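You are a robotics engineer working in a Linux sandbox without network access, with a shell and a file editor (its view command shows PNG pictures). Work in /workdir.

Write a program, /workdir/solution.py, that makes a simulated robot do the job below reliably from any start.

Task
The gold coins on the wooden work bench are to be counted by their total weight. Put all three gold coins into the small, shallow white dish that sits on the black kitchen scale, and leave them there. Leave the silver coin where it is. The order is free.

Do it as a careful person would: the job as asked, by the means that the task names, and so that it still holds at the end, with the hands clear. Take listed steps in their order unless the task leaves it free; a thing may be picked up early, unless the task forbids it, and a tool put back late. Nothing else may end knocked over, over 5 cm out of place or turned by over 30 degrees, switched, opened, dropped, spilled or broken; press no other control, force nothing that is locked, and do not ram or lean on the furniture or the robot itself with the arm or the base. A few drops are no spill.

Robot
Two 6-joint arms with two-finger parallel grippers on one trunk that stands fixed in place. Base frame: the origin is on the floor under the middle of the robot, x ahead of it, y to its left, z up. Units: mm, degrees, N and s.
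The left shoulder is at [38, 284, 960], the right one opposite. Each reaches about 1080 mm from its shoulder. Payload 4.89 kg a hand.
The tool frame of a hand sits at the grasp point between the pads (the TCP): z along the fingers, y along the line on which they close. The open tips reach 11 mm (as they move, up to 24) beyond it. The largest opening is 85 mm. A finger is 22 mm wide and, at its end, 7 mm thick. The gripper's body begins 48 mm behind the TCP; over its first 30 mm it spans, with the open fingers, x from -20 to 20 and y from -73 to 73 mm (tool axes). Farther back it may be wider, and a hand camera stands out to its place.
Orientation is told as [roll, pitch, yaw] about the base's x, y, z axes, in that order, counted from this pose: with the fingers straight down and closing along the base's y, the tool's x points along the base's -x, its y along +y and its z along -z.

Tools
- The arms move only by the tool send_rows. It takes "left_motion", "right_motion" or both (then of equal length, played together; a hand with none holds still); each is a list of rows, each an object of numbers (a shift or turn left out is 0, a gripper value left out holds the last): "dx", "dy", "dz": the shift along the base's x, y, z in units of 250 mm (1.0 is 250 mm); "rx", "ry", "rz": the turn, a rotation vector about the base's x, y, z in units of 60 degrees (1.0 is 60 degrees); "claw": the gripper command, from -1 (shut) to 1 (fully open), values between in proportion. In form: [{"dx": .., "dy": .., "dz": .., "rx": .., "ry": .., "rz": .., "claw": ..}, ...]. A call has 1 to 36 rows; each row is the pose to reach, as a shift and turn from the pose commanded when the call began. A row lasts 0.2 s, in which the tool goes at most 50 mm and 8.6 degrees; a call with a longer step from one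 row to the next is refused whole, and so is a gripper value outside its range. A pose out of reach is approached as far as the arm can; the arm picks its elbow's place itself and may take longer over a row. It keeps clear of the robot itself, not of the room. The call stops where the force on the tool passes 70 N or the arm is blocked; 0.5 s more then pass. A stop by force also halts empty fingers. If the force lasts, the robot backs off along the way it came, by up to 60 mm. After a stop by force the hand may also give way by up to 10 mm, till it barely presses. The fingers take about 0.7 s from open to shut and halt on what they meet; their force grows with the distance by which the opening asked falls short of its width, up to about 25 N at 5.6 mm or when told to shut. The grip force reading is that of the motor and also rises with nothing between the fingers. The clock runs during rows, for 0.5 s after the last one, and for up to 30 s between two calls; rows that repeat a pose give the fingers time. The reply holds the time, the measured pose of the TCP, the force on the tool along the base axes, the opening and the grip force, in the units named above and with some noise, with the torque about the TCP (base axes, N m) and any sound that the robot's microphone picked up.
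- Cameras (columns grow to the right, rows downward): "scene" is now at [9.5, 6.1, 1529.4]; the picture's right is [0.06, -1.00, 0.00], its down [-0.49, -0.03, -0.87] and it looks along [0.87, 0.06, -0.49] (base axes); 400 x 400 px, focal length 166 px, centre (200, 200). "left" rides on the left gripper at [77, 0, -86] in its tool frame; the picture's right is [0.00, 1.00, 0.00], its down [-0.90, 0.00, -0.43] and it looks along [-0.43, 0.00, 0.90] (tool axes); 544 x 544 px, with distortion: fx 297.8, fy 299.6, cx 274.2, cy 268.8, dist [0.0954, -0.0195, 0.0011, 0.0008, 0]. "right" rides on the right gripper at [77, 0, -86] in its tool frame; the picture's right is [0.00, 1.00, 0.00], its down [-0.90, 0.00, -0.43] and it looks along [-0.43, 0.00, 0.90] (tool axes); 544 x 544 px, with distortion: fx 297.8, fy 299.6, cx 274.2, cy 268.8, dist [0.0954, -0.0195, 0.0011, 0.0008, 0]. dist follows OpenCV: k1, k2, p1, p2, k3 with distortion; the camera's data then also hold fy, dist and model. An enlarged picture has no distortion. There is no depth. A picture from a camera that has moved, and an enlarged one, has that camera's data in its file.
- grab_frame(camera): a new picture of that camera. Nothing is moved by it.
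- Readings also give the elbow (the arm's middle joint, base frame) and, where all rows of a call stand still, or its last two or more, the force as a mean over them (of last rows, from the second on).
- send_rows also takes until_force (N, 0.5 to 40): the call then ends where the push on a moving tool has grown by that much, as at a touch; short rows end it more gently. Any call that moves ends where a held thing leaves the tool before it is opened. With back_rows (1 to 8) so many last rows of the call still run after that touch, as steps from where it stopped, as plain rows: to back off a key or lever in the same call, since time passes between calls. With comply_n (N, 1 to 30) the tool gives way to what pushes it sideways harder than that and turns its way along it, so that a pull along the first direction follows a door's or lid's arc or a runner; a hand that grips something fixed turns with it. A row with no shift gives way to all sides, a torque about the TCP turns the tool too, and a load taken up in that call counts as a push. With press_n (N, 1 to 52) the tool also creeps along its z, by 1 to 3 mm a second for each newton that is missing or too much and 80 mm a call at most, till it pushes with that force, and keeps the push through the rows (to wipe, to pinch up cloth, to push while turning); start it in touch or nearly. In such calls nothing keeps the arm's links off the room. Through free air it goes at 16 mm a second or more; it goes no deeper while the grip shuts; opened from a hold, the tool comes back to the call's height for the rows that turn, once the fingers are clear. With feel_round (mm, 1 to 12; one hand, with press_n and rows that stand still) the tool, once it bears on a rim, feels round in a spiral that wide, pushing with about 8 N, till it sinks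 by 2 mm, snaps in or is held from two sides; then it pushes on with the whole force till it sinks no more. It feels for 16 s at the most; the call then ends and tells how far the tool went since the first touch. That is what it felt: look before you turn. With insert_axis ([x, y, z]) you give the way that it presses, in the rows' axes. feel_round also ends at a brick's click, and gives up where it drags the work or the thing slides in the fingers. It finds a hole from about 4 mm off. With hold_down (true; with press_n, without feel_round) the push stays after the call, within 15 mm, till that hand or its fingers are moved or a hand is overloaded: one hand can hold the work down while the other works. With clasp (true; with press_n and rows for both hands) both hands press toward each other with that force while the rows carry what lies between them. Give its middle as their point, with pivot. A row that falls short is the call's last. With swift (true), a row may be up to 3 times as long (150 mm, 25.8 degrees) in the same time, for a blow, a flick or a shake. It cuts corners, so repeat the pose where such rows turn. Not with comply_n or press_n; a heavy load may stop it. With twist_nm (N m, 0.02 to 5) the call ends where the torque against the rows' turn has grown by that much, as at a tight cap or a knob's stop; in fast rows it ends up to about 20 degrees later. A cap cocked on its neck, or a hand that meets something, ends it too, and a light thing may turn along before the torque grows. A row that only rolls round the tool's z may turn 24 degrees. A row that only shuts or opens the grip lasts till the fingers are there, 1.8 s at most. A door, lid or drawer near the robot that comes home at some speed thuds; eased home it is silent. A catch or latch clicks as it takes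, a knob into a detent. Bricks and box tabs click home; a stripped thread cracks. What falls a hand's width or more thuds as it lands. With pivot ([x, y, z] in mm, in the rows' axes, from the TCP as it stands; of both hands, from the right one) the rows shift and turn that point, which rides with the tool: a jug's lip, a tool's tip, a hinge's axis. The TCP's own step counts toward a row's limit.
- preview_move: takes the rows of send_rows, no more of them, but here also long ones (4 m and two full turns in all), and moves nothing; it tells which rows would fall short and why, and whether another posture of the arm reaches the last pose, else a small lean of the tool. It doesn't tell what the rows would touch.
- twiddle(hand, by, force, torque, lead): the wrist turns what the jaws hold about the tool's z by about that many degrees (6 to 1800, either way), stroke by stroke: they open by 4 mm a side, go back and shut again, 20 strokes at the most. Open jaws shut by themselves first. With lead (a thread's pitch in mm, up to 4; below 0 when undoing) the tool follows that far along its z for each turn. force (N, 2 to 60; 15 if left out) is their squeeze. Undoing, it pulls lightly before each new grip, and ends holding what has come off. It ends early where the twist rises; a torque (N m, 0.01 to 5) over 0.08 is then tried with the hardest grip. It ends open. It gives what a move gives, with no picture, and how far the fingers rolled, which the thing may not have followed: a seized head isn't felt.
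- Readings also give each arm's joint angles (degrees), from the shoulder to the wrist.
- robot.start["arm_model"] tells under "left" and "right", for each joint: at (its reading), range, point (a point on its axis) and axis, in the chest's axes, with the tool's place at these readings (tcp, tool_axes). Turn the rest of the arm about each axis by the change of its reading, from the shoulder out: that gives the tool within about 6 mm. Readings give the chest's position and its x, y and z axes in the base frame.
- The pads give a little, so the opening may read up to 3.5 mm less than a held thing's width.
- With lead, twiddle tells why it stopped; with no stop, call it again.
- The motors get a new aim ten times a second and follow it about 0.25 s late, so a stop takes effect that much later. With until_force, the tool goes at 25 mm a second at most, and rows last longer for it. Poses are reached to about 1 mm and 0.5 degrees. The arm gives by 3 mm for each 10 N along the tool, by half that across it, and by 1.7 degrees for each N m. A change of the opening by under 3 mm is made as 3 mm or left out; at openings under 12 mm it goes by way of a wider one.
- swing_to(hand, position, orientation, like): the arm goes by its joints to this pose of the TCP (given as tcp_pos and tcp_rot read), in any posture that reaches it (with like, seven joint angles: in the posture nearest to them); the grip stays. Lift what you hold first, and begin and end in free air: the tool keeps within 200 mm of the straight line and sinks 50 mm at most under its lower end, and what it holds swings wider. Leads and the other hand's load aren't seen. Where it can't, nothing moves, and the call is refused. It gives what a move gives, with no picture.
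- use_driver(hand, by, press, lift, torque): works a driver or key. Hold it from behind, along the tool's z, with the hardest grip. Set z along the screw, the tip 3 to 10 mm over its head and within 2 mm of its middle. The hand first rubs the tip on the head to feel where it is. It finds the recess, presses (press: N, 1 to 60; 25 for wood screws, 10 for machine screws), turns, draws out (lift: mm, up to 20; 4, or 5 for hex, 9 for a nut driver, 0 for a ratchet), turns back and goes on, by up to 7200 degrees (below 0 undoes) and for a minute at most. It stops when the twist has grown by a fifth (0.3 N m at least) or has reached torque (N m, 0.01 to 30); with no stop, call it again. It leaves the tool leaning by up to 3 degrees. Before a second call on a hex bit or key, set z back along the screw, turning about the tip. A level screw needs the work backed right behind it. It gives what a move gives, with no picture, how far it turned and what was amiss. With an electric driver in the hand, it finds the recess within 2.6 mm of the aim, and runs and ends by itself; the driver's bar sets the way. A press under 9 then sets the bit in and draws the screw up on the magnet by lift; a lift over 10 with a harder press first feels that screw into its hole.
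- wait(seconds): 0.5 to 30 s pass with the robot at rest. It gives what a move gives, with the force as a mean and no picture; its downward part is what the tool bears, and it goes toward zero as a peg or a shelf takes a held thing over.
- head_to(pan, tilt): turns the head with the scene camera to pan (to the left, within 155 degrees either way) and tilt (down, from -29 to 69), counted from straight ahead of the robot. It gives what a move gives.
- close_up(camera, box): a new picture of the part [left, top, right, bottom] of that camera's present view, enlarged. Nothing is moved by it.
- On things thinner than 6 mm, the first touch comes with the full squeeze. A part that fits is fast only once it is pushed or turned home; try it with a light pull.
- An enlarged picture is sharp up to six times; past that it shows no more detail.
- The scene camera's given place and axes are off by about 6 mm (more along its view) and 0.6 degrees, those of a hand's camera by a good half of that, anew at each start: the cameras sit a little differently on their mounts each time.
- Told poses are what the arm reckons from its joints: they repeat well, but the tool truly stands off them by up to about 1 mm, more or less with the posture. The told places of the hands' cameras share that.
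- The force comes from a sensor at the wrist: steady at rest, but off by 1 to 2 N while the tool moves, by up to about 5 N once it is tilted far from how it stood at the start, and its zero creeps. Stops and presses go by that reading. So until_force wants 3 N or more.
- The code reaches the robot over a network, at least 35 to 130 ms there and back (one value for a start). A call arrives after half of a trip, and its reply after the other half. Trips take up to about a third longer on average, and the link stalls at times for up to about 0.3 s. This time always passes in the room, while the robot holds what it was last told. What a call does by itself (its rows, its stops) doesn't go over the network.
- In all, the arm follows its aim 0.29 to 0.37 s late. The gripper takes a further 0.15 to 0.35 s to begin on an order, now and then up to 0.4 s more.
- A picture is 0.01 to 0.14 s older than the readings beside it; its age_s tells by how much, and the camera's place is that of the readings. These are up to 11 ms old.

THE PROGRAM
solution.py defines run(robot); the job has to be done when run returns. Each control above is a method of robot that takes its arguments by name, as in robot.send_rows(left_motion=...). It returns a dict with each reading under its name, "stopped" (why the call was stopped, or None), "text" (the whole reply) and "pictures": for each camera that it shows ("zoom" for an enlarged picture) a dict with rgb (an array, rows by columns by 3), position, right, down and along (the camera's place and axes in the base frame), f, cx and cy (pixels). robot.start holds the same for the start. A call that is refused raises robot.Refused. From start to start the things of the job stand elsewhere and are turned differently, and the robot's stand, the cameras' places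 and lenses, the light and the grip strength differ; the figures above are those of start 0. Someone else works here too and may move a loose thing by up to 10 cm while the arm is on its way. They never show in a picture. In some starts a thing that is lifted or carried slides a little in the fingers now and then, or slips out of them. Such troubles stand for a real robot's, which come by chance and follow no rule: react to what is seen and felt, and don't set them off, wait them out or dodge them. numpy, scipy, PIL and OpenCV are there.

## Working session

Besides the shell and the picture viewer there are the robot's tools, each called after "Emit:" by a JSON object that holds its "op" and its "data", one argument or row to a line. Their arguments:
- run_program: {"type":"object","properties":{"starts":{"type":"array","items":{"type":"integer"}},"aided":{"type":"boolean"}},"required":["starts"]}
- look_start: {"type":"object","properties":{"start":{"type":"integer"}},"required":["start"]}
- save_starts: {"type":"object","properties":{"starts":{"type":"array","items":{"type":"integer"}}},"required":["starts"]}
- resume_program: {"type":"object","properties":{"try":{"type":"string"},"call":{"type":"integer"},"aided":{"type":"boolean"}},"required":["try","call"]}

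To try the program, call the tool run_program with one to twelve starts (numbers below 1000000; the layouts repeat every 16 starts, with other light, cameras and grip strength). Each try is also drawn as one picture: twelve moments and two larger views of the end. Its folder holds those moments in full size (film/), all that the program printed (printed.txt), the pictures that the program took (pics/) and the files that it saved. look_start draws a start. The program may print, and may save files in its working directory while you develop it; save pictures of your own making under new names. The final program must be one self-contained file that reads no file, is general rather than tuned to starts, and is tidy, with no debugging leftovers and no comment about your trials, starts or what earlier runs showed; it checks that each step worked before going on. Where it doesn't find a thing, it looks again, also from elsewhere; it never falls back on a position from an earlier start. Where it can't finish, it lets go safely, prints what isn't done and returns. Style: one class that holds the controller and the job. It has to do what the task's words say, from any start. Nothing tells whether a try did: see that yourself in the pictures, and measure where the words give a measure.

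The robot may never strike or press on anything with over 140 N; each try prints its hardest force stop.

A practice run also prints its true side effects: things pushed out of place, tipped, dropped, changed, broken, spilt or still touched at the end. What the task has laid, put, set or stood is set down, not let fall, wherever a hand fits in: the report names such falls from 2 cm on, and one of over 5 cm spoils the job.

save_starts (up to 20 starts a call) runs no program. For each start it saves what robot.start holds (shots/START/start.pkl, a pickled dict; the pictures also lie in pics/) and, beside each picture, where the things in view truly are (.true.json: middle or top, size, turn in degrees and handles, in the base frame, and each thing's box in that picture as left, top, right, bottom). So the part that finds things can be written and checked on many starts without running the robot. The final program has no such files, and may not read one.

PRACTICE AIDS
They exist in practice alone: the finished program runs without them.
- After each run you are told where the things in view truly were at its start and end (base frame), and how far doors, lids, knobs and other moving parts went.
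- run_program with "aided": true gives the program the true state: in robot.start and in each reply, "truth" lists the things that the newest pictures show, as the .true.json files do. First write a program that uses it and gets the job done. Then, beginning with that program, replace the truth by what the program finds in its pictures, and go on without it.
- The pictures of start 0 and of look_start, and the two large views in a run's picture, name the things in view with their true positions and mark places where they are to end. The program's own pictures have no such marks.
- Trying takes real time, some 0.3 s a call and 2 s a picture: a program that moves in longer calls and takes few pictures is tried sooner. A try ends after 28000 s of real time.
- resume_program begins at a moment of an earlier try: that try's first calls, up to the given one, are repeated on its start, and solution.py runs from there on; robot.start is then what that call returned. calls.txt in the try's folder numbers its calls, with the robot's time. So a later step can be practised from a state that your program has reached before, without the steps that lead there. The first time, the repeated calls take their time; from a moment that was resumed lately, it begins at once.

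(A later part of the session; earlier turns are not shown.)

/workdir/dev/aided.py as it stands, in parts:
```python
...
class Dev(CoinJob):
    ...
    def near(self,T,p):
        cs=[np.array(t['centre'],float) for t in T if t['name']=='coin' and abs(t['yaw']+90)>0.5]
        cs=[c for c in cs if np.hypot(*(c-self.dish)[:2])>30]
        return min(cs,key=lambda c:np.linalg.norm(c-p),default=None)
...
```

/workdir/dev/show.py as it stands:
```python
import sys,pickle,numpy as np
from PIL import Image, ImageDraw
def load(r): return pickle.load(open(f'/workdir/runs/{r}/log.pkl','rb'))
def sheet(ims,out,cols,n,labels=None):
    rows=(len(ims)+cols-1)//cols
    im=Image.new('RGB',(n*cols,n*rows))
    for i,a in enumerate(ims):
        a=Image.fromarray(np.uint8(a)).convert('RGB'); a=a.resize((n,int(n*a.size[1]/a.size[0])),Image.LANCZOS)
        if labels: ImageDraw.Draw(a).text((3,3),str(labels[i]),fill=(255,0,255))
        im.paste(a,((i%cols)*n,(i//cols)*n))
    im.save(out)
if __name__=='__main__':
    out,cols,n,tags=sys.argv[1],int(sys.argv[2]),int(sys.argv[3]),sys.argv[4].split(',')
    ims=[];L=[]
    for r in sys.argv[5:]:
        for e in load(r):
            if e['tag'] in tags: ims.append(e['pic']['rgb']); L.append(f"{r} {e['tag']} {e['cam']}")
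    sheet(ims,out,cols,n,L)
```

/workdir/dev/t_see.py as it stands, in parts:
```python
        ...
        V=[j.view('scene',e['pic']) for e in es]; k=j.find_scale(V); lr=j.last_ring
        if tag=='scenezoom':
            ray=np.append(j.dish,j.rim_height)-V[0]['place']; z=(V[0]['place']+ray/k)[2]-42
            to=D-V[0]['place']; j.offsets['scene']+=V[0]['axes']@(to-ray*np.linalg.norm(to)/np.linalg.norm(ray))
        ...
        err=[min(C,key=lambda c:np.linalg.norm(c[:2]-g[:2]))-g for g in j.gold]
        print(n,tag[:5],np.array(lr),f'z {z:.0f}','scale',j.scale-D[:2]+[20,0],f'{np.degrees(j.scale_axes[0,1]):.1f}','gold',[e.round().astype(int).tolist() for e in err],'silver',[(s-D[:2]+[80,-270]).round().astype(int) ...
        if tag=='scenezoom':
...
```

View /tmp/a.png

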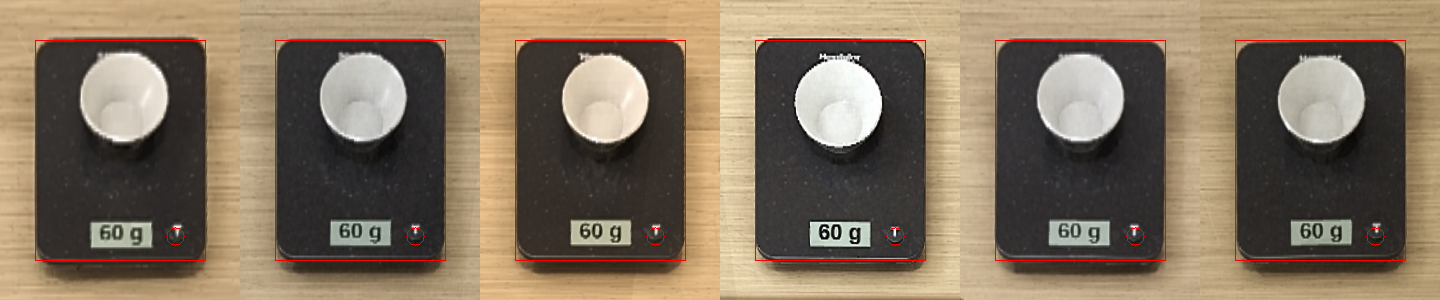

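```bash
cd /workdir && cat > dev/core.py <<'E'
"""Put the three gold coins into the dish on the kitchen scale.

The head camera maps the bench before every coin. A hand camera, calibrated on its own finger
pads, then measures the coin, which is pinched by its edge with the hand leaning low over the
bench, carried low and set down in the dish. A coin with no room around it is first slid free.

Lengths are in mm and angles in degrees. A hand's pose is [x, y, z, heading, lean]: the place of
the fingers' lower corner, the way they point seen from above, and their angle from the vertical.
"""
import cv2
import numpy as np
from scipy import ndimage, optimize, signal
from scipy.spatial.transform import Rotation

# The things of the job.
GOLD_COINS = 3
COIN_RADIUS, COIN_HEIGHT = 12.4, 2.0
DISH_RADIUS, DISH_HEIGHT, DISH_FLOOR = 42.0, 24.0, 4.0
SCALE_HALF, SCALE_CORNER, SCALE_HEIGHT = np.array([110.0, 85.0]), 14.0, 18.0
BUTTON_PLACE, BUTTON_RADIUS, BUTTON_HEIGHT = np.array([-86.0, -55.0]), 9.0, 3.0
USUAL_BENCH_HEIGHT, CLUTTER_HEIGHT = 800.0, 150.0

# The hands.
HANDS = ("left", "right")
INWARD = {"left": -1.0, "right": 1.0}
TOOL_DOWN = np.diag([-1.0, 1.0, -1.0])
TIP = np.array([-11.0, 0.0, 23.4])
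PAD_TOP, PAD_FRONT, PAD_BACK, PAD_RUBBER, PAD_THICK = 10.2, 21.3, -13.4, 2.0, 7.2
OPEN_GAP, RELEASE_GAP = 34.0, 29.5
PINCH_LEANS, SLIDE_LEANS, PLACE_LEAN = (60.0, 57.0, 54.0), (15.0, 30.0, 45.0, 54.0), 50.0
PINCH_OVERSHOOT = 1.0
TOUCH_FORCE, GUARD_FORCE = 3.0, 6.0
LEAST_ROOM = 3.0
MAX_ROUNDS = 16

# The map of the bench, and the mix of log colours that gives brightness, yellowness and redness.
MAP_CELL = 2.0
MAP = np.stack(np.meshgrid(np.arange(450, 1170, MAP_CELL), np.arange(-660, 660, MAP_CELL), indexing="ij"), -1)
TONES = np.array([[1 / 3, 0.5, 1.0], [1 / 3, 0.5, -1.0], [1 / 3, -1.0, 0.0]], np.float32)
UP = np.array([0.0, 0.0, 1.0])


class CoinJob:
    def __init__(self, robot):
        self.robot = robot
        self.state = robot.start
        self.arms = {hand: self.arm_sizes(hand) for hand in HANDS}
        self.mounts = {hand: self.camera_mount(hand) for hand in HANDS}
        self.offsets = {camera: np.zeros(3) for camera in ("scene", *HANDS)}
        self.calibrated = set()
        self.shapes = {gap: self.hand_shape(gap) for gap in (0.0, OPEN_GAP)}
        self.head = None
        self.bench = USUAL_BENCH_HEIGHT
        self.wood = np.ones(MAP.shape[:2], bool)
        self.free = self.clutter_distance = None
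        self.scale = self.scale_axes = self.dish = None
        self.gold, self.silver = [], []
        self.failures = []
        self.in_dish = 0
        self.fell_over_dish = False

    # ------------------------------------------------------------------ the job

    def run(self):
        outside = None
        for _ in range(MAX_ROUNDS):
            try:
                self.clear_hands()
                outside = self.survey()
                coins = [coin for coin in outside if self.failures_at(coin) < 4]
                if not coins:
                    break
                self.fetch(min(coins, key=lambda coin: (self.failures_at(coin), np.linalg.norm(coin[:2] - self.dish))))
            except (RuntimeError, self.robot.Refused) as trouble:
                self.say(f"Setback: {trouble}")
        try:
            self.clear_hands()
        except (RuntimeError, self.robot.Refused) as trouble:
            self.say(f"Not done: the hands are not parked: {trouble}")
        if self.in_dish == GOLD_COINS:
            self.say("Done: all three gold coins are in the dish.")
        else:
            self.say(f"Not done: only {self.in_dish} of the {GOLD_COINS} gold coins are known to be in the dish.")

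    def say(self, text):
        print(f"[{self.state['time_s']:.0f} s] {text}")

    def failures_at(self, coin):
        return sum(np.linalg.norm(coin[:2] - place[:2]) < 8 for place in self.failures)

    def survey(self):
        """Map the bench and return the gold coins that lie outside the dish."""
        if self.head is None:
            self.register()
        views = self.overview()
        if not self.find_scale(views):
            self.head = None
            raise RuntimeError("the scale with its dish is not in view")
        self.map_bench(views)
        if not self.gold and self.in_dish < GOLD_COINS:
            self.gold = self.search_with_hands()
            if not self.gold and self.fell_over_dish:
                self.in_dish += 1
        self.fell_over_dish = self.fell_over_dish and len(self.gold) + self.in_dish < GOLD_COINS
        self.in_dish = max(0, min(self.in_dish, GOLD_COINS - len(self.gold)))
        return self.gold

    def overview(self):
        return [self.picture("scene", np.array([800.0, y, self.bench]), 275) for y in (370, 0, -370)]

    def register(self):
        """Find the dish, measure it with a hand camera and correct the head camera and the bench's height by it."""
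        for pan, tilt in ((0, 42), (15, 48), (-15, 36)):
            self.state = self.robot.head_to(pan=pan, tilt=tilt)
            self.head = self.robot.grab_frame(camera="scene")["pictures"]["scene"]
            self.offsets["scene"] = np.zeros(3)
            views = self.overview()
            size = self.find_scale(views)
            if not size:
                continue
            camera = views[0]["place"]
            ray = np.append(self.dish, self.rim_height) - camera
            self.map_bench(views)
            coin = min(self.gold, key=lambda coin: np.linalg.norm(coin[:2] - self.dish), default=self.dish)
            rim = self.measure_dish(sorted(HANDS, key=lambda hand: INWARD[hand] * coin[1]), camera + ray / size)
            if rim is not None:
                self.bench = rim[2] - DISH_HEIGHT - SCALE_HEIGHT
                sight = ray * np.linalg.norm(rim - camera) / np.linalg.norm(ray)
                self.offsets["scene"] = views[0]["axes"] @ (rim - camera - sight)
                return
        self.head = None
        raise RuntimeError("the scale with its dish was not found")

    def measure_dish(self, hands, rim):
        """The middle of the dish's rim as a hand camera sees it, or None."""
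        for hand in hands:
            pose = self.place_pose(hand, rim, self.side(hand))
            if pose is None:
                continue
            self.travel(hand, self.look_pose(pose, 75), OPEN_GAP)
            self.calibrate(hand)
            view = self.picture(hand, rim, 110)
            ring = self.find_ring([view], rim, DISH_RADIUS, 60)
            self.park(hand)
            if ring:
                return view["place"] + (ring[0] - view["place"]) / ring[1]
        return None

    def search_with_hands(self):
        """Look for gold coins from above, where the head camera may have missed them."""
        for hand in HANDS:
            over_dish = self.place_pose(hand, np.append(self.dish, self.rim_height), self.side(hand))
            poses = [np.array([700.0, -INWARD[hand] * 240, self.bench + 310, 180.0, -8.0])]
            if over_dish is not None:
                poses.insert(0, self.look_pose(over_dish, 110))
            for pose in poses:
                self.travel(hand, pose, 85.0)
                tcp, axes = self.tool(hand)
                coins = self.gold_outside([self.picture(hand, tcp + 200 * axes[:, 2], 1000)])
                if coins:
                    return coins
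            self.park(hand)
        return []

    def fetch(self, coin):
        """Bring a coin to the dish, or slide it to where it can be pinched."""
        tries = self.failures_at(coin)
        self.failures.append(coin)
        hand, pose, room = self.plan_pinch(coin)
        pinch = room >= LEAST_ROOM and tries % 2 == 0
        if not pinch:
            hand, pose, _ = self.plan_slide(coin)
        coin, flat = self.inspect(hand, pose, coin)
        hand, pose, room = self.plan_pinch(coin, near=(hand, pose))
        if flat and room >= LEAST_ROOM and (pinch or tries == 0):
            self.pinch(hand, pose, coin)
            self.deliver(hand)
        else:
            self.slide(coin, (hand, pose))

    def inspect(self, hand, pose, coin):
        """Look at a coin from close by: where it is, and whether it lies flat."""
        for other in HANDS:
            if other != hand:
                self.park(other)
        self.travel(hand, self.look_pose(pose, 70), OPEN_GAP)
        self.calibrate(hand)
        view = self.picture(hand, coin, 130)
        if np.linalg.norm(coin[:2] - self.dish) < 100:
            rim = self.find_ring([view], np.append(self.dish, self.rim_height), DISH_RADIUS, 15)
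            if rim and abs(rim[1] - 1) < 0.04:
                self.dish = rim[0][:2]
        measured = self.measure_coin(hand, coin, 20)
        if measured is not None:
            return measured, True
        spots = [spot for spot in self.gold_outside([view]) if np.linalg.norm((spot - coin)[:2]) < 20]
        if not spots:
            raise RuntimeError("the coin is not where it was seen")
        return spots[0], False

    def measure_coin(self, hand, coin, search):
        """The point that a flat coin near the given one rests on, or None."""
        top = coin + COIN_HEIGHT * UP
        ring = self.find_ring([self.picture(hand, top, search + 22)], top, COIN_RADIUS, search)
        if ring is None or abs(ring[1] - 1) > 0.045:
            return None
        return ring[0] - COIN_HEIGHT * UP

    def pinch(self, hand, pose, coin):
        """Stand the open fingers down on either side of a coin, close them and lift it."""
        self.approach(hand, pose, OPEN_GAP)
        for _ in range(3):
            self.touch_down(hand, pose, 6)
            standing = self.pose(hand)
            if standing[2] > pose[2] + 4:
                raise RuntimeError("the fingers met something above the coin")
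            coin = self.measure_coin(hand, coin, 8)
            if coin is None:
                raise RuntimeError("the coin is not between the fingers")
            ahead = self.direction(pose[3])
            pose = np.array([*(coin + PINCH_OVERSHOOT * ahead), *pose[3:]])
            error = (pose - standing)[:3]
            if abs(error @ ahead) < 0.9 and abs(error @ np.cross(UP, ahead)) < 1.5:
                break
            self.move(hand, [standing + [0, 0, 4, 0, 0], [*pose[:2], standing[2] + 4, *pose[3:]]], step=4)
        self.grip(hand, 0.0)
        self.move(hand, self.pose(hand) + [0, 0, 14, 0, 0], step=5)
        if not self.holds_coin(hand):
            raise RuntimeError("the pinch missed the coin")

    def deliver(self, hand):
        """Carry the held coin to the dish and set it down in it."""
        floor = self.scale_top + DISH_FLOOR
        start = self.pose(hand)
        pose = self.place_pose(hand, np.append(self.dish, floor), start[3])
        if pose is None:
            raise RuntimeError("the dish is out of this hand's reach")
        rim = None
        if self.move(hand, self.low_way(hand, start, pose), step=30, check=False):
            guess = np.append(self.dish, self.rim_height)
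            rim = self.find_ring([self.picture(hand, guess, 80)], guess, DISH_RADIUS, 25)
        if not self.holds_coin(hand):
            self.fell_over_dish = np.linalg.norm(self.pose(hand)[:2] - self.dish) < 1.5 * DISH_RADIUS
            raise RuntimeError("the coin slipped out of the fingers")
        if rim is None:
            self.move(hand, self.low_way(hand, self.pose(hand), start), step=30)
            raise RuntimeError("the dish is not where it was seen")
        pose[:2] = self.dish = rim[0][:2]
        if self.move(hand, [[*pose[:2], *self.pose(hand)[2:]], pose + [0, 0, 18, 0, 0]], step=10, check=False):
            self.move(hand, pose + [0, 0, 3.5 + COIN_HEIGHT * self.in_dish, 0, 0], step=2.5, check=False,
                      until_force=TOUCH_FORCE)
        if not self.holds_coin(hand):
            self.fell_over_dish = True
            raise RuntimeError("the coin slipped out of the fingers over the dish")
        self.grip(hand, RELEASE_GAP)
        self.move(hand, self.pose(hand) + [0, 0, 60, 0, 0], step=15)
        self.in_dish += 1
        self.say(f"Set a coin down in the dish ({self.in_dish} of {GOLD_COINS}).")

    def slide(self, coin, near):
        """Draw a coin into the open with the shut fingertips on top of it."""
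        hand, pose, way = self.plan_slide(coin, near)
        self.approach(hand, pose + [0, 0, 10, 0, 0], 0.0)
        self.touch_down(hand, pose, 4)
        pressing = self.pose(hand) - [0, 0, 1.2, 0, 0]
        self.move(hand, [pressing, [*(pressing[:2] + way), pose[2] - 1.2, *pose[3:]]], step=3)
        self.move(hand, self.pose(hand) + [0, 0, 15, 0, 0], step=5)
        self.say("Slid a coin into the open.")

    def clear_hands(self):
        """Set down whatever is held, and park both hands out of the head camera's way."""
        for hand in HANDS:
            if self.holds_coin(hand):
                pose = self.pose(hand)
                self.touch_down(hand, np.array([*pose[:2], self.bench, *pose[3:]]), 4)
                self.grip(hand, RELEASE_GAP)
            self.park(hand)

    # ------------------------------------------------------------------ seeing

    def camera_mount(self, hand):
        """Place and axes of a hand's camera in its tool frame."""
        lens = self.robot.start["pictures"][hand]
        tcp, axes = self.tool(hand)
        return (lens["position"] - tcp) @ axes, self.camera_axes(lens) @ axes

    @staticmethod
    def camera_axes(lens):
        return np.array([lens["right"], lens["down"], lens["along"]])

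    def picture(self, camera, point, reach):
        """An enlarged picture of what lies within reach of a point."""
        if camera == "scene":
            place, axes = self.head["position"], self.camera_axes(self.head)
        else:
            tcp, tool = self.tool(camera)
            place, axes = tcp + tool @ self.mounts[camera][0], self.mounts[camera][1] @ tool.T
        lens = self.robot.start["pictures"][camera]
        size = len(lens["rgb"])
        ray = axes @ (point - place) - self.offsets[camera]
        half = int(np.clip(lens["f"] * reach / ray[2], size / 12, size / 2 - 2))
        column, row = np.clip(lens["f"] * ray[:2] / ray[2] + [lens["cx"], lens["cy"]], half, size - half)
        box = [int(column) - half, int(row) - half, int(column) + half, int(row) + half]
        reply = self.robot.close_up(camera=camera, box=box)
        self.state = {**self.state, **reply}
        return self.view(camera, reply["pictures"]["zoom"])

    def view(self, camera, picture):
        axes = self.camera_axes(picture)
        return {"colour": np.log(picture["rgb"].astype(np.float32) + 20), "axes": axes,
                "place": picture["position"] + self.offsets[camera] @ axes,
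                "f": picture["f"], "middle": np.array([picture["cx"], picture["cy"]])}

    @staticmethod
    def project(view, points):
        rays = (points - view["place"]) @ view["axes"].T
        return (view["f"] * rays[..., :2] / np.maximum(rays[..., 2:], 1.0) + view["middle"]).astype(np.float32)

    def sample(self, views, points):
        """Log colours at a grid of points, each from the view that has it most central, and which are seen."""
        colours = np.zeros((*points.shape[:2], 3), np.float32)
        best = np.full(points.shape[:2], -np.inf)
        for view in views:
            pixels = self.project(view, points)
            margin = np.minimum(pixels, len(view["colour"]) - 1 - pixels).min(-1)
            found = cv2.remap(view["colour"], pixels, None, cv2.INTER_LINEAR, borderMode=cv2.BORDER_REPLICATE)
            colours[margin > best] = found[margin > best]
            best = np.maximum(best, margin)
        return colours, best > 0

    @staticmethod
    def level(places, height):
        return np.concatenate([places, np.full((*places.shape[:-1], 1), height)], -1)

    def raised(self, view, places, height):
        """Where things at this height truly are that a view shows at these places of the bench."""
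        camera = view["place"]
        return camera[:2] + (places - camera[:2]) * (camera[2] - height) / (camera[2] - self.bench)

    def find_ring(self, views, guess, radius, search):
        """Fit a level circle near a guess: its middle at the guess's height and its size factor, or None."""
        cell = radius / 16
        steps = np.arange(-int(search / cell) - 21, int(search / cell) + 22) * cell
        offsets = np.stack(np.meshgrid(steps, steps, indexing="ij"), -1)
        patch = cv2.GaussianBlur(self.sample(views, guess + self.level(offsets, 0.0))[0], (0, 0), 1.0)
        edges = ((np.gradient(patch, axis=0) + 1j * np.gradient(patch, axis=1)) ** 2).sum(-1)
        edges /= abs(edges) + 0.02 ** 2
        spokes = np.arange(-21, 22)[:, None] + 1j * np.arange(-21, 22)
        sizes, votes = (0.9, 1.0, 1.1), []
        for size in sizes:
            ring = np.exp(-(abs(spokes) - 16 * size) ** 2 / 1.5 - 2j * np.angle(spokes))
            votes.append(signal.fftconvolve(edges, ring / abs(ring).sum(), mode="same").real)
        votes = np.array(votes) * (np.linalg.norm(offsets, axis=-1) <= search)
        size, *place = np.unravel_index(votes.argmax(), votes.shape)
        circle = np.append(guess[:2] + offsets[tuple(place)], radius * sizes[size])

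        angles = np.linspace(0, 2 * np.pi, 72, endpoint=False)
        outward = np.column_stack([np.cos(angles), np.sin(angles)])
        for band in (0.14, 0.07):
            radii = circle[2] + radius * np.linspace(-band, band, 29)
            colours, seen = self.sample(views, self.level(circle[:2] + outward[:, None] * radii[:, None], guess[2]))
            slopes = ndimage.gaussian_filter1d(colours, 0.28 / band, axis=1, order=1, mode="nearest")
            slopes = np.linalg.norm(slopes, axis=-1) * 14 / band
            rim = circle[:2] + outward * radii[slopes.argmax(1), None]
            sharp = (slopes.max(1) > 0.8) & seen.all(1)
            fit = optimize.least_squares(lambda c: (np.linalg.norm(rim - c[:2], axis=1) - c[2]) * sharp,
                                         circle, loss="cauchy", f_scale=0.02 * radius)
            circle = fit.x
        support = np.mean(sharp & (abs(fit.fun) < 0.035 * radius))
        self.last_ring = (votes.max(), support, circle[2] / radius)  # DEV
        if votes.max() < 0.28 or support < 0.5 or abs(circle[2] / radius - 1) > 0.18:
            return None
        return np.append(circle[:2], guess[2]), circle[2] / radius

    def tones(self, views):
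        """Brightness, yellowness and redness of the map's cells against the bench's wood, and which are seen."""
        colours, seen = self.sample(views, self.level(MAP, self.bench))
        tones = cv2.GaussianBlur(colours @ TONES, (0, 0), 1.0)
        bare = tones[seen & self.wood]
        if len(bare) < 100:
            return np.zeros_like(tones), np.zeros_like(seen)
        lit = bare[:, 0] > np.percentile(bare[:, 0], 75) - 0.3
        return (tones - np.median(bare[lit], 0)) * seen[..., None], seen

    def find_scale(self, views):
        """Find the black scale and the rim of the dish on it; returns the rim's size factor, or None."""
        tones, _ = self.tones(views)
        black = ndimage.binary_opening((tones[..., 0] < -0.65) & (tones[..., 1] < 0), iterations=2)
        outlines = cv2.findContours(black.astype(np.uint8), cv2.RETR_EXTERNAL, cv2.CHAIN_APPROX_SIMPLE)[0]
        for outline in sorted(outlines, key=cv2.contourArea, reverse=True):
            corners = MAP[0, 0] + cv2.boxPoints(cv2.minAreaRect(outline))[:, ::-1] * MAP_CELL
            corners = self.raised(views[0], corners, self.scale_top)
            across, along = sorted((corners[1] - corners[0], corners[2] - corners[1]), key=np.linalg.norm)
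            sides = np.linalg.norm([along, across], axis=1)
            if np.any(abs(sides / (2 * SCALE_HALF) - 1) > 0.25):
                continue
            along *= np.sign(along[0]) / sides[0]
            middle = corners.mean(0) + along * (sides[0] / 2 - SCALE_HALF[0])
            rim = self.find_ring(views, np.append(middle, self.rim_height), DISH_RADIUS, 100)
            if rim:
                self.scale, self.scale_axes = middle, np.array([along, [-along[1], along[0]]])
                self.dish = rim[0][:2]
                return rim[1]
        return None

    def map_bench(self, views):
        """Tell the open bench from the clutter on it, and find the coins."""
        tones, seen = self.tones(views)
        plain = seen & np.all(abs(tones) < [0.4, 0.11, 0.06], -1)
        regions = ndimage.label(ndimage.binary_opening(plain, iterations=2))[0]
        self.wood = regions == 1 + np.bincount(regions.ravel(), minlength=2)[1:].argmax()
        front = ndimage.median_filter(MAP[self.wood.argmax(0), 0, 0], 151, mode="reflect")
        scale = ((self.beside_scale(MAP) < 16) | self.behind_dish(views[0])
                 | (self.beside_scale(self.raised(views[0], MAP, self.scale_top)) < 10))
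        things = ndimage.binary_opening((MAP[..., 0] > front + 45) & seen & ~self.wood & ~scale, iterations=2)
        labels = ndimage.label(things)[0]
        clutter = things & (np.bincount(labels.ravel())[labels] * MAP_CELL ** 2 > 4 * np.pi * COIN_RADIUS ** 2)
        self.clutter_distance = ndimage.distance_transform_edt(~clutter) * MAP_CELL
        self.free = (MAP[..., 0] > front + 5) & seen & (self.clutter_distance > 8)
        self.gold = self.gold_outside(views)
        self.silver = self.spots((tones[..., 1] < -0.07) & ~scale)

    def behind_dish(self, view):
        return np.linalg.norm(self.raised(view, MAP, self.rim_height) - self.dish, axis=-1) < DISH_RADIUS

    def spots(self, mask):
        """Middles of a mask's coin-sized spots on the open bench."""
        steps = np.arange(-12, 13) * MAP_CELL
        distance = np.hypot(steps[:, None], steps)
        inside, around = (cv2.filter2D(mask.astype(np.float32), -1, ring / ring.sum()) for ring in
                          (np.clip(COIN_RADIUS + 2 - distance, 0, 4), 1.0 * (abs(distance - 20) < 3)))
        peaks = (inside > 0.4) & (around < 0.25) & (inside >= ndimage.maximum_filter(inside, 5)) & self.free
        found = []
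        for place in MAP[peaks][np.argsort(-inside[peaks])]:
            if all(np.linalg.norm(place - other) > 1.5 * COIN_RADIUS for other in found):
                found.append(place)
        return found

    def gold_outside(self, views):
        """The gold coins that the views show outside the dish, as the points that they rest on."""
        tones, _ = self.tones(views)
        coins = []
        for spot in self.spots((tones[..., 1] > 0.14) & ~self.behind_dish(views[0])):
            on_scale = self.beside_scale(self.raised(views[0], spot, self.scale_top + COIN_HEIGHT)) < 0
            height = self.scale_top if on_scale else self.bench
            coins.append(np.append(self.raised(views[0], spot, height + COIN_HEIGHT), height))
        return coins

    def calibrate(self, hand):
        """Find how far a hand's camera sits off its given place, from where it sees the finger pads."""
        if hand in self.calibrated:
            return
        tcp, tool = self.tool(hand)
        view = self.picture(hand, tcp + tool @ [PAD_TOP, 0, 8], 40)
        place, axes = self.mounts[hand]
        inner, rubber, outer = self.state[hand + "_finger_gap"] / 2 + np.array([0.0, PAD_RUBBER, PAD_THICK])
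        edges = np.array([[(PAD_TOP, inner + 0.5, PAD_FRONT), (PAD_TOP, outer - 0.5, PAD_FRONT)],
                          [(PAD_TOP, rubber + 0.3, PAD_BACK), (PAD_TOP, outer - 1, PAD_BACK)],
                          [(PAD_TOP, rubber, PAD_FRONT - 1), (PAD_TOP, rubber, PAD_BACK + 1)],
                          [(PAD_TOP, outer, PAD_FRONT - 1), (PAD_TOP, outer, PAD_BACK + 1)],
                          [(PAD_TOP - 2, inner, PAD_FRONT), (2 - PAD_TOP, inner, PAD_FRONT)]])
        edges = np.concatenate([edges, edges * [1, -1, 1]])
        slopes = {blur: [blur * ndimage.gaussian_filter(view["colour"], (blur, blur, 0), order=order)
                         for order in ((0, 1, 0), (1, 0, 0))] for blur in (3.0, 1.2)}

        def misfit(offset, blur):
            ends = self.project({**view, "place": place + offset @ axes, "axes": axes}, edges)
            runs = ends[:, 1] - ends[:, 0]
            pixels = (ends[:, :1] + np.linspace(0, 1, 12)[:, None] * runs[:, None]).astype(np.float32)
            runs /= np.linalg.norm(runs, axis=1, keepdims=True)
            right, down = (cv2.remap(slope, pixels, None, cv2.INTER_LINEAR).mean(1) for slope in slopes[blur])
            contrast = np.linalg.norm(right * runs[:, 1:] - down * runs[:, :1], axis=1)
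            return 1 - np.mean(contrast / (contrast + 0.08))

        trials = (np.array([x, y, z], float) for x in range(-11, 12) for y in range(-11, 12) for z in (-7, 0, 7))
        offset = min(trials, key=lambda trial: misfit(trial, 3.0))
        for blur in slopes:
            simplex = offset + np.vstack([np.zeros(3), np.diag([0.3, 0.3, 2.0])])
            fit = optimize.minimize(misfit, offset, args=(blur,), method="Nelder-Mead",
                                    options={"initial_simplex": simplex, "xatol": 0.02})
            offset = fit.x
        self.offsets[hand] = offset
        self.last_fit = fit.fun  # DEV
        if fit.fun < 0.4:
            self.calibrated.add(hand)

    # ------------------------------------------------------------------ planning

    @property
    def scale_top(self):
        return self.bench + SCALE_HEIGHT

    @property
    def rim_height(self):
        return self.scale_top + DISH_HEIGHT

    @property
    def button(self):
        return self.scale + BUTTON_PLACE @ self.scale_axes

    def beside_scale(self, places):
        """How far places lie outside the scale's outline; negative inside it."""
        excess = abs((places - self.scale) @ self.scale_axes.T) - SCALE_HALF + SCALE_CORNER
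        return np.linalg.norm(np.maximum(excess, 0), axis=-1) + np.minimum(excess.max(-1), 0) - SCALE_CORNER

    def other_coins(self, place):
        """All mapped coins but the gold one at this place, as the points that they rest on."""
        gold = sorted(self.gold, key=lambda coin: np.linalg.norm((coin - place)[:2]))[1:]
        return gold + [np.append(coin, self.bench) for coin in self.silver]

    def clearance(self, balls, support, coins=()):
        """Least distance of balls (x, y, z, radius) from all that stands above a support's height."""
        places = balls[:, :2]
        cells = ((places - MAP[0, 0]) / MAP_CELL).T
        away = lambda middle: np.linalg.norm(places - middle[:2], axis=1)
        things = [(ndimage.map_coordinates(self.clutter_distance, cells, order=1, mode="nearest"),
                   self.bench + CLUTTER_HEIGHT),
                  (self.beside_scale(places), self.scale_top),
                  (away(self.dish) - DISH_RADIUS, self.rim_height),
                  (away(self.button) - BUTTON_RADIUS - 3, self.scale_top + BUTTON_HEIGHT + 2)]
        things += [(away(coin) - COIN_RADIUS - 2, coin[2] + COIN_HEIGHT + 2) for coin in coins]
        return min(np.min(np.where(balls[:, 2] > top, np.hypot(np.maximum(beside, 0), balls[:, 2] - top),
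                                   np.maximum(beside, balls[:, 2] - top)) - balls[:, 3])
                   for beside, top in things if top > support + 1)

    @staticmethod
    def hand_shape(gap):
        """Balls (x, y, z, radius) in the tool frame that outline the hand at this opening."""
        inner = gap / 2
        finger = [(x, inner + y, TIP[2], 0) for x in np.linspace(-11, 11, 8) for y in (0, PAD_THICK / 2, PAD_THICK)]
        finger += [(x, inner + y, z, 0) for x in (-11, 11) for y in (0, PAD_THICK) for z in np.arange(-14, 23, 3)]
        finger += [(0, inner + 7, 2, 9), (0, inner + 8, -10, 11), (0, inner + 11, -26, 19), (0, 0.6 * inner + 32, -55, 26)]
        body = [(0, 0, -85, 40), (0, 0, -130, 40), (0, 0, -180, 42), (0, 0, -260, 47), (77, 0, -95, 38)]
        return np.vstack([finger, np.array(finger) * [1, -1, 1, 1], body])

    @staticmethod
    def direction(heading):
        return np.array([np.cos(np.radians(heading)), np.sin(np.radians(heading)), 0.0])

    @staticmethod
    def axes(heading, lean):
        return Rotation.from_euler("yz", [-lean, heading], degrees=True).as_matrix() @ np.diag([1.0, -1.0, -1.0])

    def arm_sizes(self, hand):
        model = self.state["arm_model"][hand]
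        points, axes = np.array(model["point"]), np.array(model["axis"])
        return {"base": points[0] + self.state["chest position"],
                "length": np.linalg.norm(np.cross(points[[3, 4]] - points[[1, 3]], axes[1]), axis=1).sum(),
                "offset": abs((points[5] - points[0]) @ axes[1]), "wrist": abs((points[6] - points[5]) @ axes[5]),
                "tool": (model["tcp"] - points[5]) @ np.array(model["tool_axes"])[:, 2]}

    def posture(self, hand, pose, gap=OPEN_GAP):
        """How the arm stands at a pose; the last four of its balls outline the wrist."""
        arm, axes, shape = self.arms[hand], self.axes(*pose[3:]), self.shapes[gap]
        tcp = pose[:3] - axes @ TIP
        centre = tcp - arm["tool"] * axes[:, 2]
        out = (centre - arm["base"])[:2]
        plane = np.arctan2(out[1], out[0]) - INWARD[hand] * np.arcsin(min(1.0, arm["offset"] / np.hypot(*out)))
        across = np.array([-np.sin(plane), np.cos(plane), 0.0])
        link = np.cross(axes[:, 2], across)
        link /= np.linalg.norm(link)
        knee, inward = centre - arm["wrist"] * link, INWARD[hand] * across
        forearm_end = knee - arm["offset"] * inward
        wrist = [(*(knee - 22 * link), 47), (*(knee + 55 * link), 42), (*(knee - 65 * inward), 42),
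                 (*(forearm_end - 12 * inward), 48)]
        balls = np.vstack([np.column_stack([tcp + shape[:, :3] @ axes.T, shape[:, 3]]), wrist])
        return {"plane": np.degrees(plane), "balls": balls,
                "stretch": np.linalg.norm(forearm_end - arm["base"]) / arm["length"],
                "roll": np.degrees(np.arccos(np.clip(-link @ axes[:, 0], -1, 1))),
                "outboard": np.max(-INWARD[hand] * balls[:, 1] + balls[:, 3]) - abs(arm["base"][1]),
                "crossing": np.max(INWARD[hand] * balls[:, 1] + balls[:, 3])}

    def reaches(self, hand, pose):
        posture = self.posture(hand, pose)
        return 0.3 < posture["stretch"] < 0.985 and posture["roll"] < 168 and posture["outboard"] < 210

    def unwound(self, hand, pose):
        """The pose with its heading counted as the wrist's last joint has to turn to it."""
        plane = self.posture(hand, pose)["plane"]
        return np.array([*pose[:3], plane + (pose[3] - plane) % 360, pose[4]])

    def poses_at(self, hand, point, lean, overshoot=0.0):
        """The poses of this lean in which a hand reaches a point, with the fingers so far past it."""
        for heading in np.arange(-120.0, 121.0, 5.0):
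            pose = self.unwound(hand, np.array([*(point + overshoot * self.direction(heading)), heading, lean]))
            if self.reaches(hand, pose) and self.reaches(hand, pose + [0, 0, 100, 0, 0]):
                yield pose

    @staticmethod
    def side(hand):
        """The heading that suits a hand when nothing else decides it."""
        return 180 + 135 * INWARD[hand]

    def look_pose(self, pose, height):
        return pose + [*(height * UP - 40 * self.direction(pose[3])), 0, 0]

    def strain(self, hand, pose, posture, near):
        """How awkward a pose is for the arm, and how far it is from the one planned so far."""
        strain = (max(0, abs((pose[3] + 180) % 360 - 180) - 45) / 8 + max(0, posture["stretch"] - 0.93) * 60
                  + max(0, posture["outboard"] - 140) / 12 + max(0, posture["crossing"] - 150) / 20
                  + abs(pose[3] - self.side(hand)) / 150)
        if near:
            strain += min(6, abs(pose[3] - near[1][3]) / 10) if hand == near[0] else 8
        return strain

    def place_pose(self, hand, point, heading):
        """The best pose over a point of the dish that the wrist can turn to from this heading, or None."""
        def cost(pose):
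            posture = self.posture(hand, pose)
            return (abs(pose[3] - heading) / 40 + max(0, posture["stretch"] - 0.93) * 40
                    + max(0, posture["roll"] - 150) / 10
                    + max(0, 25 - self.clearance(posture["balls"][-9:], self.bench)) / 5)
        options = [pose for pose in self.poses_at(hand, point, PLACE_LEAN) if (pose[3] > 180) == (heading > 180)]
        return min(options, key=cost, default=None)

    def plan_pinch(self, coin, near=None):
        """The best hand and pose to pinch a coin, and the room that they have."""
        best = (-np.inf, *(near or (None, None)), -np.inf)
        others = self.other_coins(coin)
        for hand in HANDS:
            delivers = [self.place_pose(hand, np.append(self.dish, self.scale_top), heading) is not None
                        for heading in (45, 315)]
            for lean in PINCH_LEANS:
                for pose in self.poses_at(hand, coin, lean, PINCH_OVERSHOOT):
                    posture = self.posture(hand, pose)
                    wrist = np.min(posture["balls"][-4:, 2] - posture["balls"][-4:, 3]) - self.bench
                    if wrist < 12 or not delivers[int(pose[3] > 180)]:
                        continue
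                    room = self.clearance(posture["balls"], coin[2], others)
                    score = (min(room, 14) + 30 * (room >= LEAST_ROOM) + min(wrist, 25) / 5 + lean / 1.5
                             - self.strain(hand, pose, posture, near))
                    if score > best[0]:
                        best = (score, hand, pose, room)
        return best[1:]

    def plan_slide(self, coin, near=None):
        """The best hand and pose to press on a coin with shut fingers, and the way to draw it."""
        others = self.other_coins(coin)

        def room_for_coin(place):
            room = self.clearance(np.array([[*place, coin[2], COIN_RADIUS]]), coin[2], others)
            return min(room, -self.beside_scale(place) + 8) if coin[2] > self.bench + 1 else room

        def worth(way):
            rooms = [room_for_coin(coin[:2] + part * way) for part in (0, 0.25, 0.5, 0.75, 1)]
            end = np.clip(((coin[:2] + way - MAP[0, 0]) / MAP_CELL).astype(int) - [20, 0], 0, None)
            return min(rooms[-1], 28) + 3 * min(0, min(rooms) - min(rooms[0], 3)) - np.linalg.norm(way) / 10 - 30 * (not self.free[tuple(end)])

        way = max((length * self.direction(angle)[:2] for angle in range(0, 360, 15) for length in (12, 22, 32, 42)),
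                  key=worth)
        best = (-np.inf, None, None)
        for off_middle in (0.0, 4.0, 8.0):
            point = coin + np.append(way * off_middle / np.linalg.norm(way), COIN_HEIGHT)
            for hand in HANDS:
                for lean in SLIDE_LEANS:
                    for pose in self.poses_at(hand, point, lean):
                        posture = self.posture(hand, pose, 0.0)
                        room = min(self.clearance(posture["balls"] + [*(part * way), 0, 0], coin[2], others)
                                   for part in (0, 0.5, 1))
                        score = 3 * min(room, 6) - off_middle / 2 - self.strain(hand, pose, posture, near)
                        if room > 0 and score > best[0] and self.reaches(hand, pose + [*way, 0, 0, 0]):
                            best = (score, hand, pose)
        if best[1] is None:
            raise RuntimeError("there is no room to reach the coin")
        return best[1], best[2], way

    def low_way(self, hand, start, end):
        """Poses from one to another, low, and clear of where a coin that fell would be hard to take again."""
        others = self.other_coins(start[:3])

        def route(via):
            corners = np.array([start[:2], via, end[:2]])
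            lengths = np.append(0, np.cumsum(np.linalg.norm(np.diff(corners, axis=0), axis=1)))
            parts = np.linspace(0, lengths[-1], 60)
            return np.column_stack([np.interp(parts, lengths, values) for values in corners.T]), lengths[-1]

        def cost(option):
            places, length = option
            risk = 3 * (abs(self.beside_scale(places)) < 20) + np.maximum(0, 55 - np.linalg.norm(places - self.button, axis=1))
            for coin in others:
                risk = risk + np.maximum(0, 45 - np.linalg.norm(places - coin[:2], axis=1)) / 3
            return length * (1 + risk.mean())

        vias = [self.dish + radius * self.direction(angle)[:2] for radius in (70, 120, 170) for angle in range(90, 271, 15)]
        places, length = min(map(route, [(start[:2] + end[:2]) / 2, *vias]), key=cost)
        count = int(max(length / 18, abs(end[3] - start[3]) / 4, 3)) + 2
        way = np.linspace(start, end, count)
        way[:, :2] = places[np.linspace(0, len(places) - 1, count).round().astype(int)]
        way[:, 2] = min(start[2], self.scale_top + 14)
        for pose in way:
            while (self.clearance(np.vstack([self.posture(hand, pose)["balls"], [*pose[:3] + 8 * UP, COIN_RADIUS]]), self.bench) < 8
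                   and pose[2] < self.rim_height + 30):
                pose[2] += 2
        way[:, 2] = ndimage.maximum_filter1d(way[:, 2], 3)
        return way

    # ------------------------------------------------------------------ moving

    def tool(self, hand):
        turn = Rotation.from_euler("xyz", self.state[hand + "_tcp_rot"], degrees=True)
        return np.array(self.state[hand + "_tcp_pos"], float), turn.as_matrix() @ TOOL_DOWN

    def pose(self, hand):
        tcp, axes = self.tool(hand)
        heading, lean = np.degrees([np.arctan2(axes[1, 0], axes[0, 0]), np.arcsin(axes[2, 0])])
        return self.unwound(hand, np.array([*(tcp + axes @ TIP), heading, lean]))

    def move(self, hand, targets, step=40.0, gap=None, check=True, **options):
        """Go through poses in rows of at most one step; returns whether the arm got there without a stop."""
        path = [self.pose(hand)]
        for target in np.atleast_2d(np.array(targets, float)):
            change = target - path[-1]
            turn = np.hypot(*change[3:])
            count = max(1, int(np.ceil(max((np.linalg.norm(change[:3]) + 0.45 * turn) / step, turn / 7.5))))
            path += list(np.linspace(path[-1], target, count + 1)[1:])
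        for first in range(1, len(path), 22):
            tcp, axes = self.tool(hand)
            rows = []
            for pose in path[first:first + 22]:
                aim = self.axes(*pose[3:])
                shift = (pose[:3] - aim @ TIP - tcp) / 250
                turn = Rotation.from_matrix(aim @ axes.T).as_rotvec(degrees=True) / 60
                rows.append(dict(zip(("dx", "dy", "dz", "rx", "ry", "rz"), map(float, [*shift, *turn]))))
            if gap is not None:
                rows[0]["claw"] = gap / 42.5 - 1
            self.state = self.robot.send_rows(**{hand + "_motion": rows}, **options)
            if self.state["stopped"]:
                if check:
                    raise RuntimeError(self.state["stopped"])
                return False
        return True

    def grip(self, hand, gap):
        self.state = self.robot.send_rows(**{hand + "_motion": [{"claw": gap / 42.5 - 1}] * 3})

    def holds_coin(self, hand):
        return abs(self.state[hand + "_finger_gap"] - 2 * COIN_RADIUS) < 3.5 and self.state[hand + "_finger_force"] > 5

    def touch_down(self, hand, pose, depth):
        """Sink slowly to at most so far below a pose, till the hand touches."""
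        self.move(hand, pose - [0, 0, depth, 0, 0], step=1.0, check=False, until_force=TOUCH_FORCE)

    def home(self, hand, heading):
        return np.array([450.0, -INWARD[hand] * 400, self.bench + 280, np.clip(heading, 50, 310), 0.0])

    def park(self, hand):
        now = self.pose(hand)
        home = self.home(hand, now[3])
        if np.linalg.norm((home - now)[:3]) > 25:
            self.travel(hand, home)

    def travel(self, hand, target, gap=None):
        """Go to a pose by way of free air; a wide turn of the wrist is made upright at the home pose."""
        now = self.pose(hand)
        height = self.bench + 125
        way = [np.array([*now[:2], max(now[2], height), *now[3:]])]
        if abs(target[3] - now[3]) > 80:
            way += [self.home(hand, now[3]), self.home(hand, target[3])]
        way += [np.array([*target[:2], max(target[2], height), *target[3:]]), target]
        self.move(hand, way, gap=gap)

    def approach(self, hand, pose, gap):
        """Come down from above to just over a pose, feeling for anything in the way."""
        above = np.array([*pose[:2], self.rim_height + 15, *pose[3:]])
        now = self.pose(hand)
        if np.linalg.norm((above - now)[:2]) < 60 and np.hypot(*(above - now)[3:]) < 25:
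            self.move(hand, [[*pose[:2], now[2], *pose[3:]], above], step=20, gap=gap)
        else:
            for other in HANDS:
                if other != hand:
                    self.park(other)
            self.travel(hand, above + [0, 0, 20, 0, 0], gap)
            if gap:
                self.calibrate(hand)
        self.move(hand, pose + [0, 0, 6, 0, 0], step=5, until_force=GUARD_FORCE)


def run(robot):
    CoinJob(robot).run()
E
python - <<'E'
s=open('/workdir/dev/t_see.py').read()
a=s.index("        print(n,tag"); b=s.index("        if tag=='scenezoom':\n            im=")
s=s[:a]+"""        if tag=='scenezoom': print(); print(n,f'z {z:.0f}',(j.scale-D[:2]+[20,0]).round(1),end=' ')
        print(tag[:3],'G',str([e[:2].round().astype(int).tolist() for e in err]).replace(' ',''),'S',len(j.silver),end=' ')
"""+s[b:]
open('/workdir/dev/t_see.py','w').write(s)
E
time python dev/t_see.py
```

```text
0 z 811 [ 0.8 -0.1] sce G [[-1,0],[0,2],[-3,-1]] S 5 
12 z 821 [-2.8 -0.3] sce G [[0,0],[1,0],[-2,-2]] S 1 
2 z 819 [ 0.7 -1.5] sce G [[-3,3],[1,1],[1,-1]] S 1 
7 z 827 [ 1.5 -0.3] sce G [[-6,4],[-2,3],[3,-1]] S 3 
17 z 808 [-0.3 -0.1] sce G [[-1,-1],[-1,-2],[-3,1]] S 1 fin G [] S 3 
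19 z 806 [-0.9 -0.4] sce G [[-3,2],[-1,-1],[-3,-2]] S 2 los G [[-2,-2],[-1,-2],[-3,2]] S 3 fin G [] S 5 
20 z 806 [ 0.  -0.5] sce G [[2,-2],[-4,-2],[1,-1]] S 3 fin G [] S 5 
21 z 804 [ 0.1 -0.9] sce G [[2,-2],[-1,-1],[-4,-1]] S 2 los G [[-2,0],[-4,-1]] S 1 fin G [] S 2 
22 z 797 [-2.4 -0.3] sce G [[-5,1],[-4,2],[0,3]] S 1 los G [[-4,2],[-3,1],[0,3]] S 2 fin G [] S 4 
24 z 809 [ 1.  -1.5] sce G [[-4,1],[-5,1],[0,2]] S 1 fin G [] S 1 
25 z 800 [-2.5 -0.2] sce G [[2,0],[0,1],[-2,-1]] S 3 los G [[1,0],[0,1],[-2,-1]] S 1 fin G [] S 1 
26 z 822 [-0.5 -1.1] sce G [[-1,1],[-1,1],[0,0]] S 1 los G [[-1,1],[-1,1],[0,0]] S 1 fin G [] S 3 
27 z 824 [ 1.3 -1.8] sce G [[-8,2],[1,1],[-3,1]] S 3 fin G [] S 3 
29 z 815 [ 0.8 -0.1] sce G [[6,-3],[4,-2],[-3,-2]] S 1 los G [] S 3 fin G [] S 3 
30 z 808 [-0.8 -1.2] sce G [[-6,0],[-3,0],[1,1]] S 2 fin G [] S 2 
31 z 802 [ 1.1 -0.8] sce G [[-3,0],[-3,0],[1,1]] S 2 fin G [] S 3 
real	0m14.738s
user	0m14.140s
sys	0m1.218s
```

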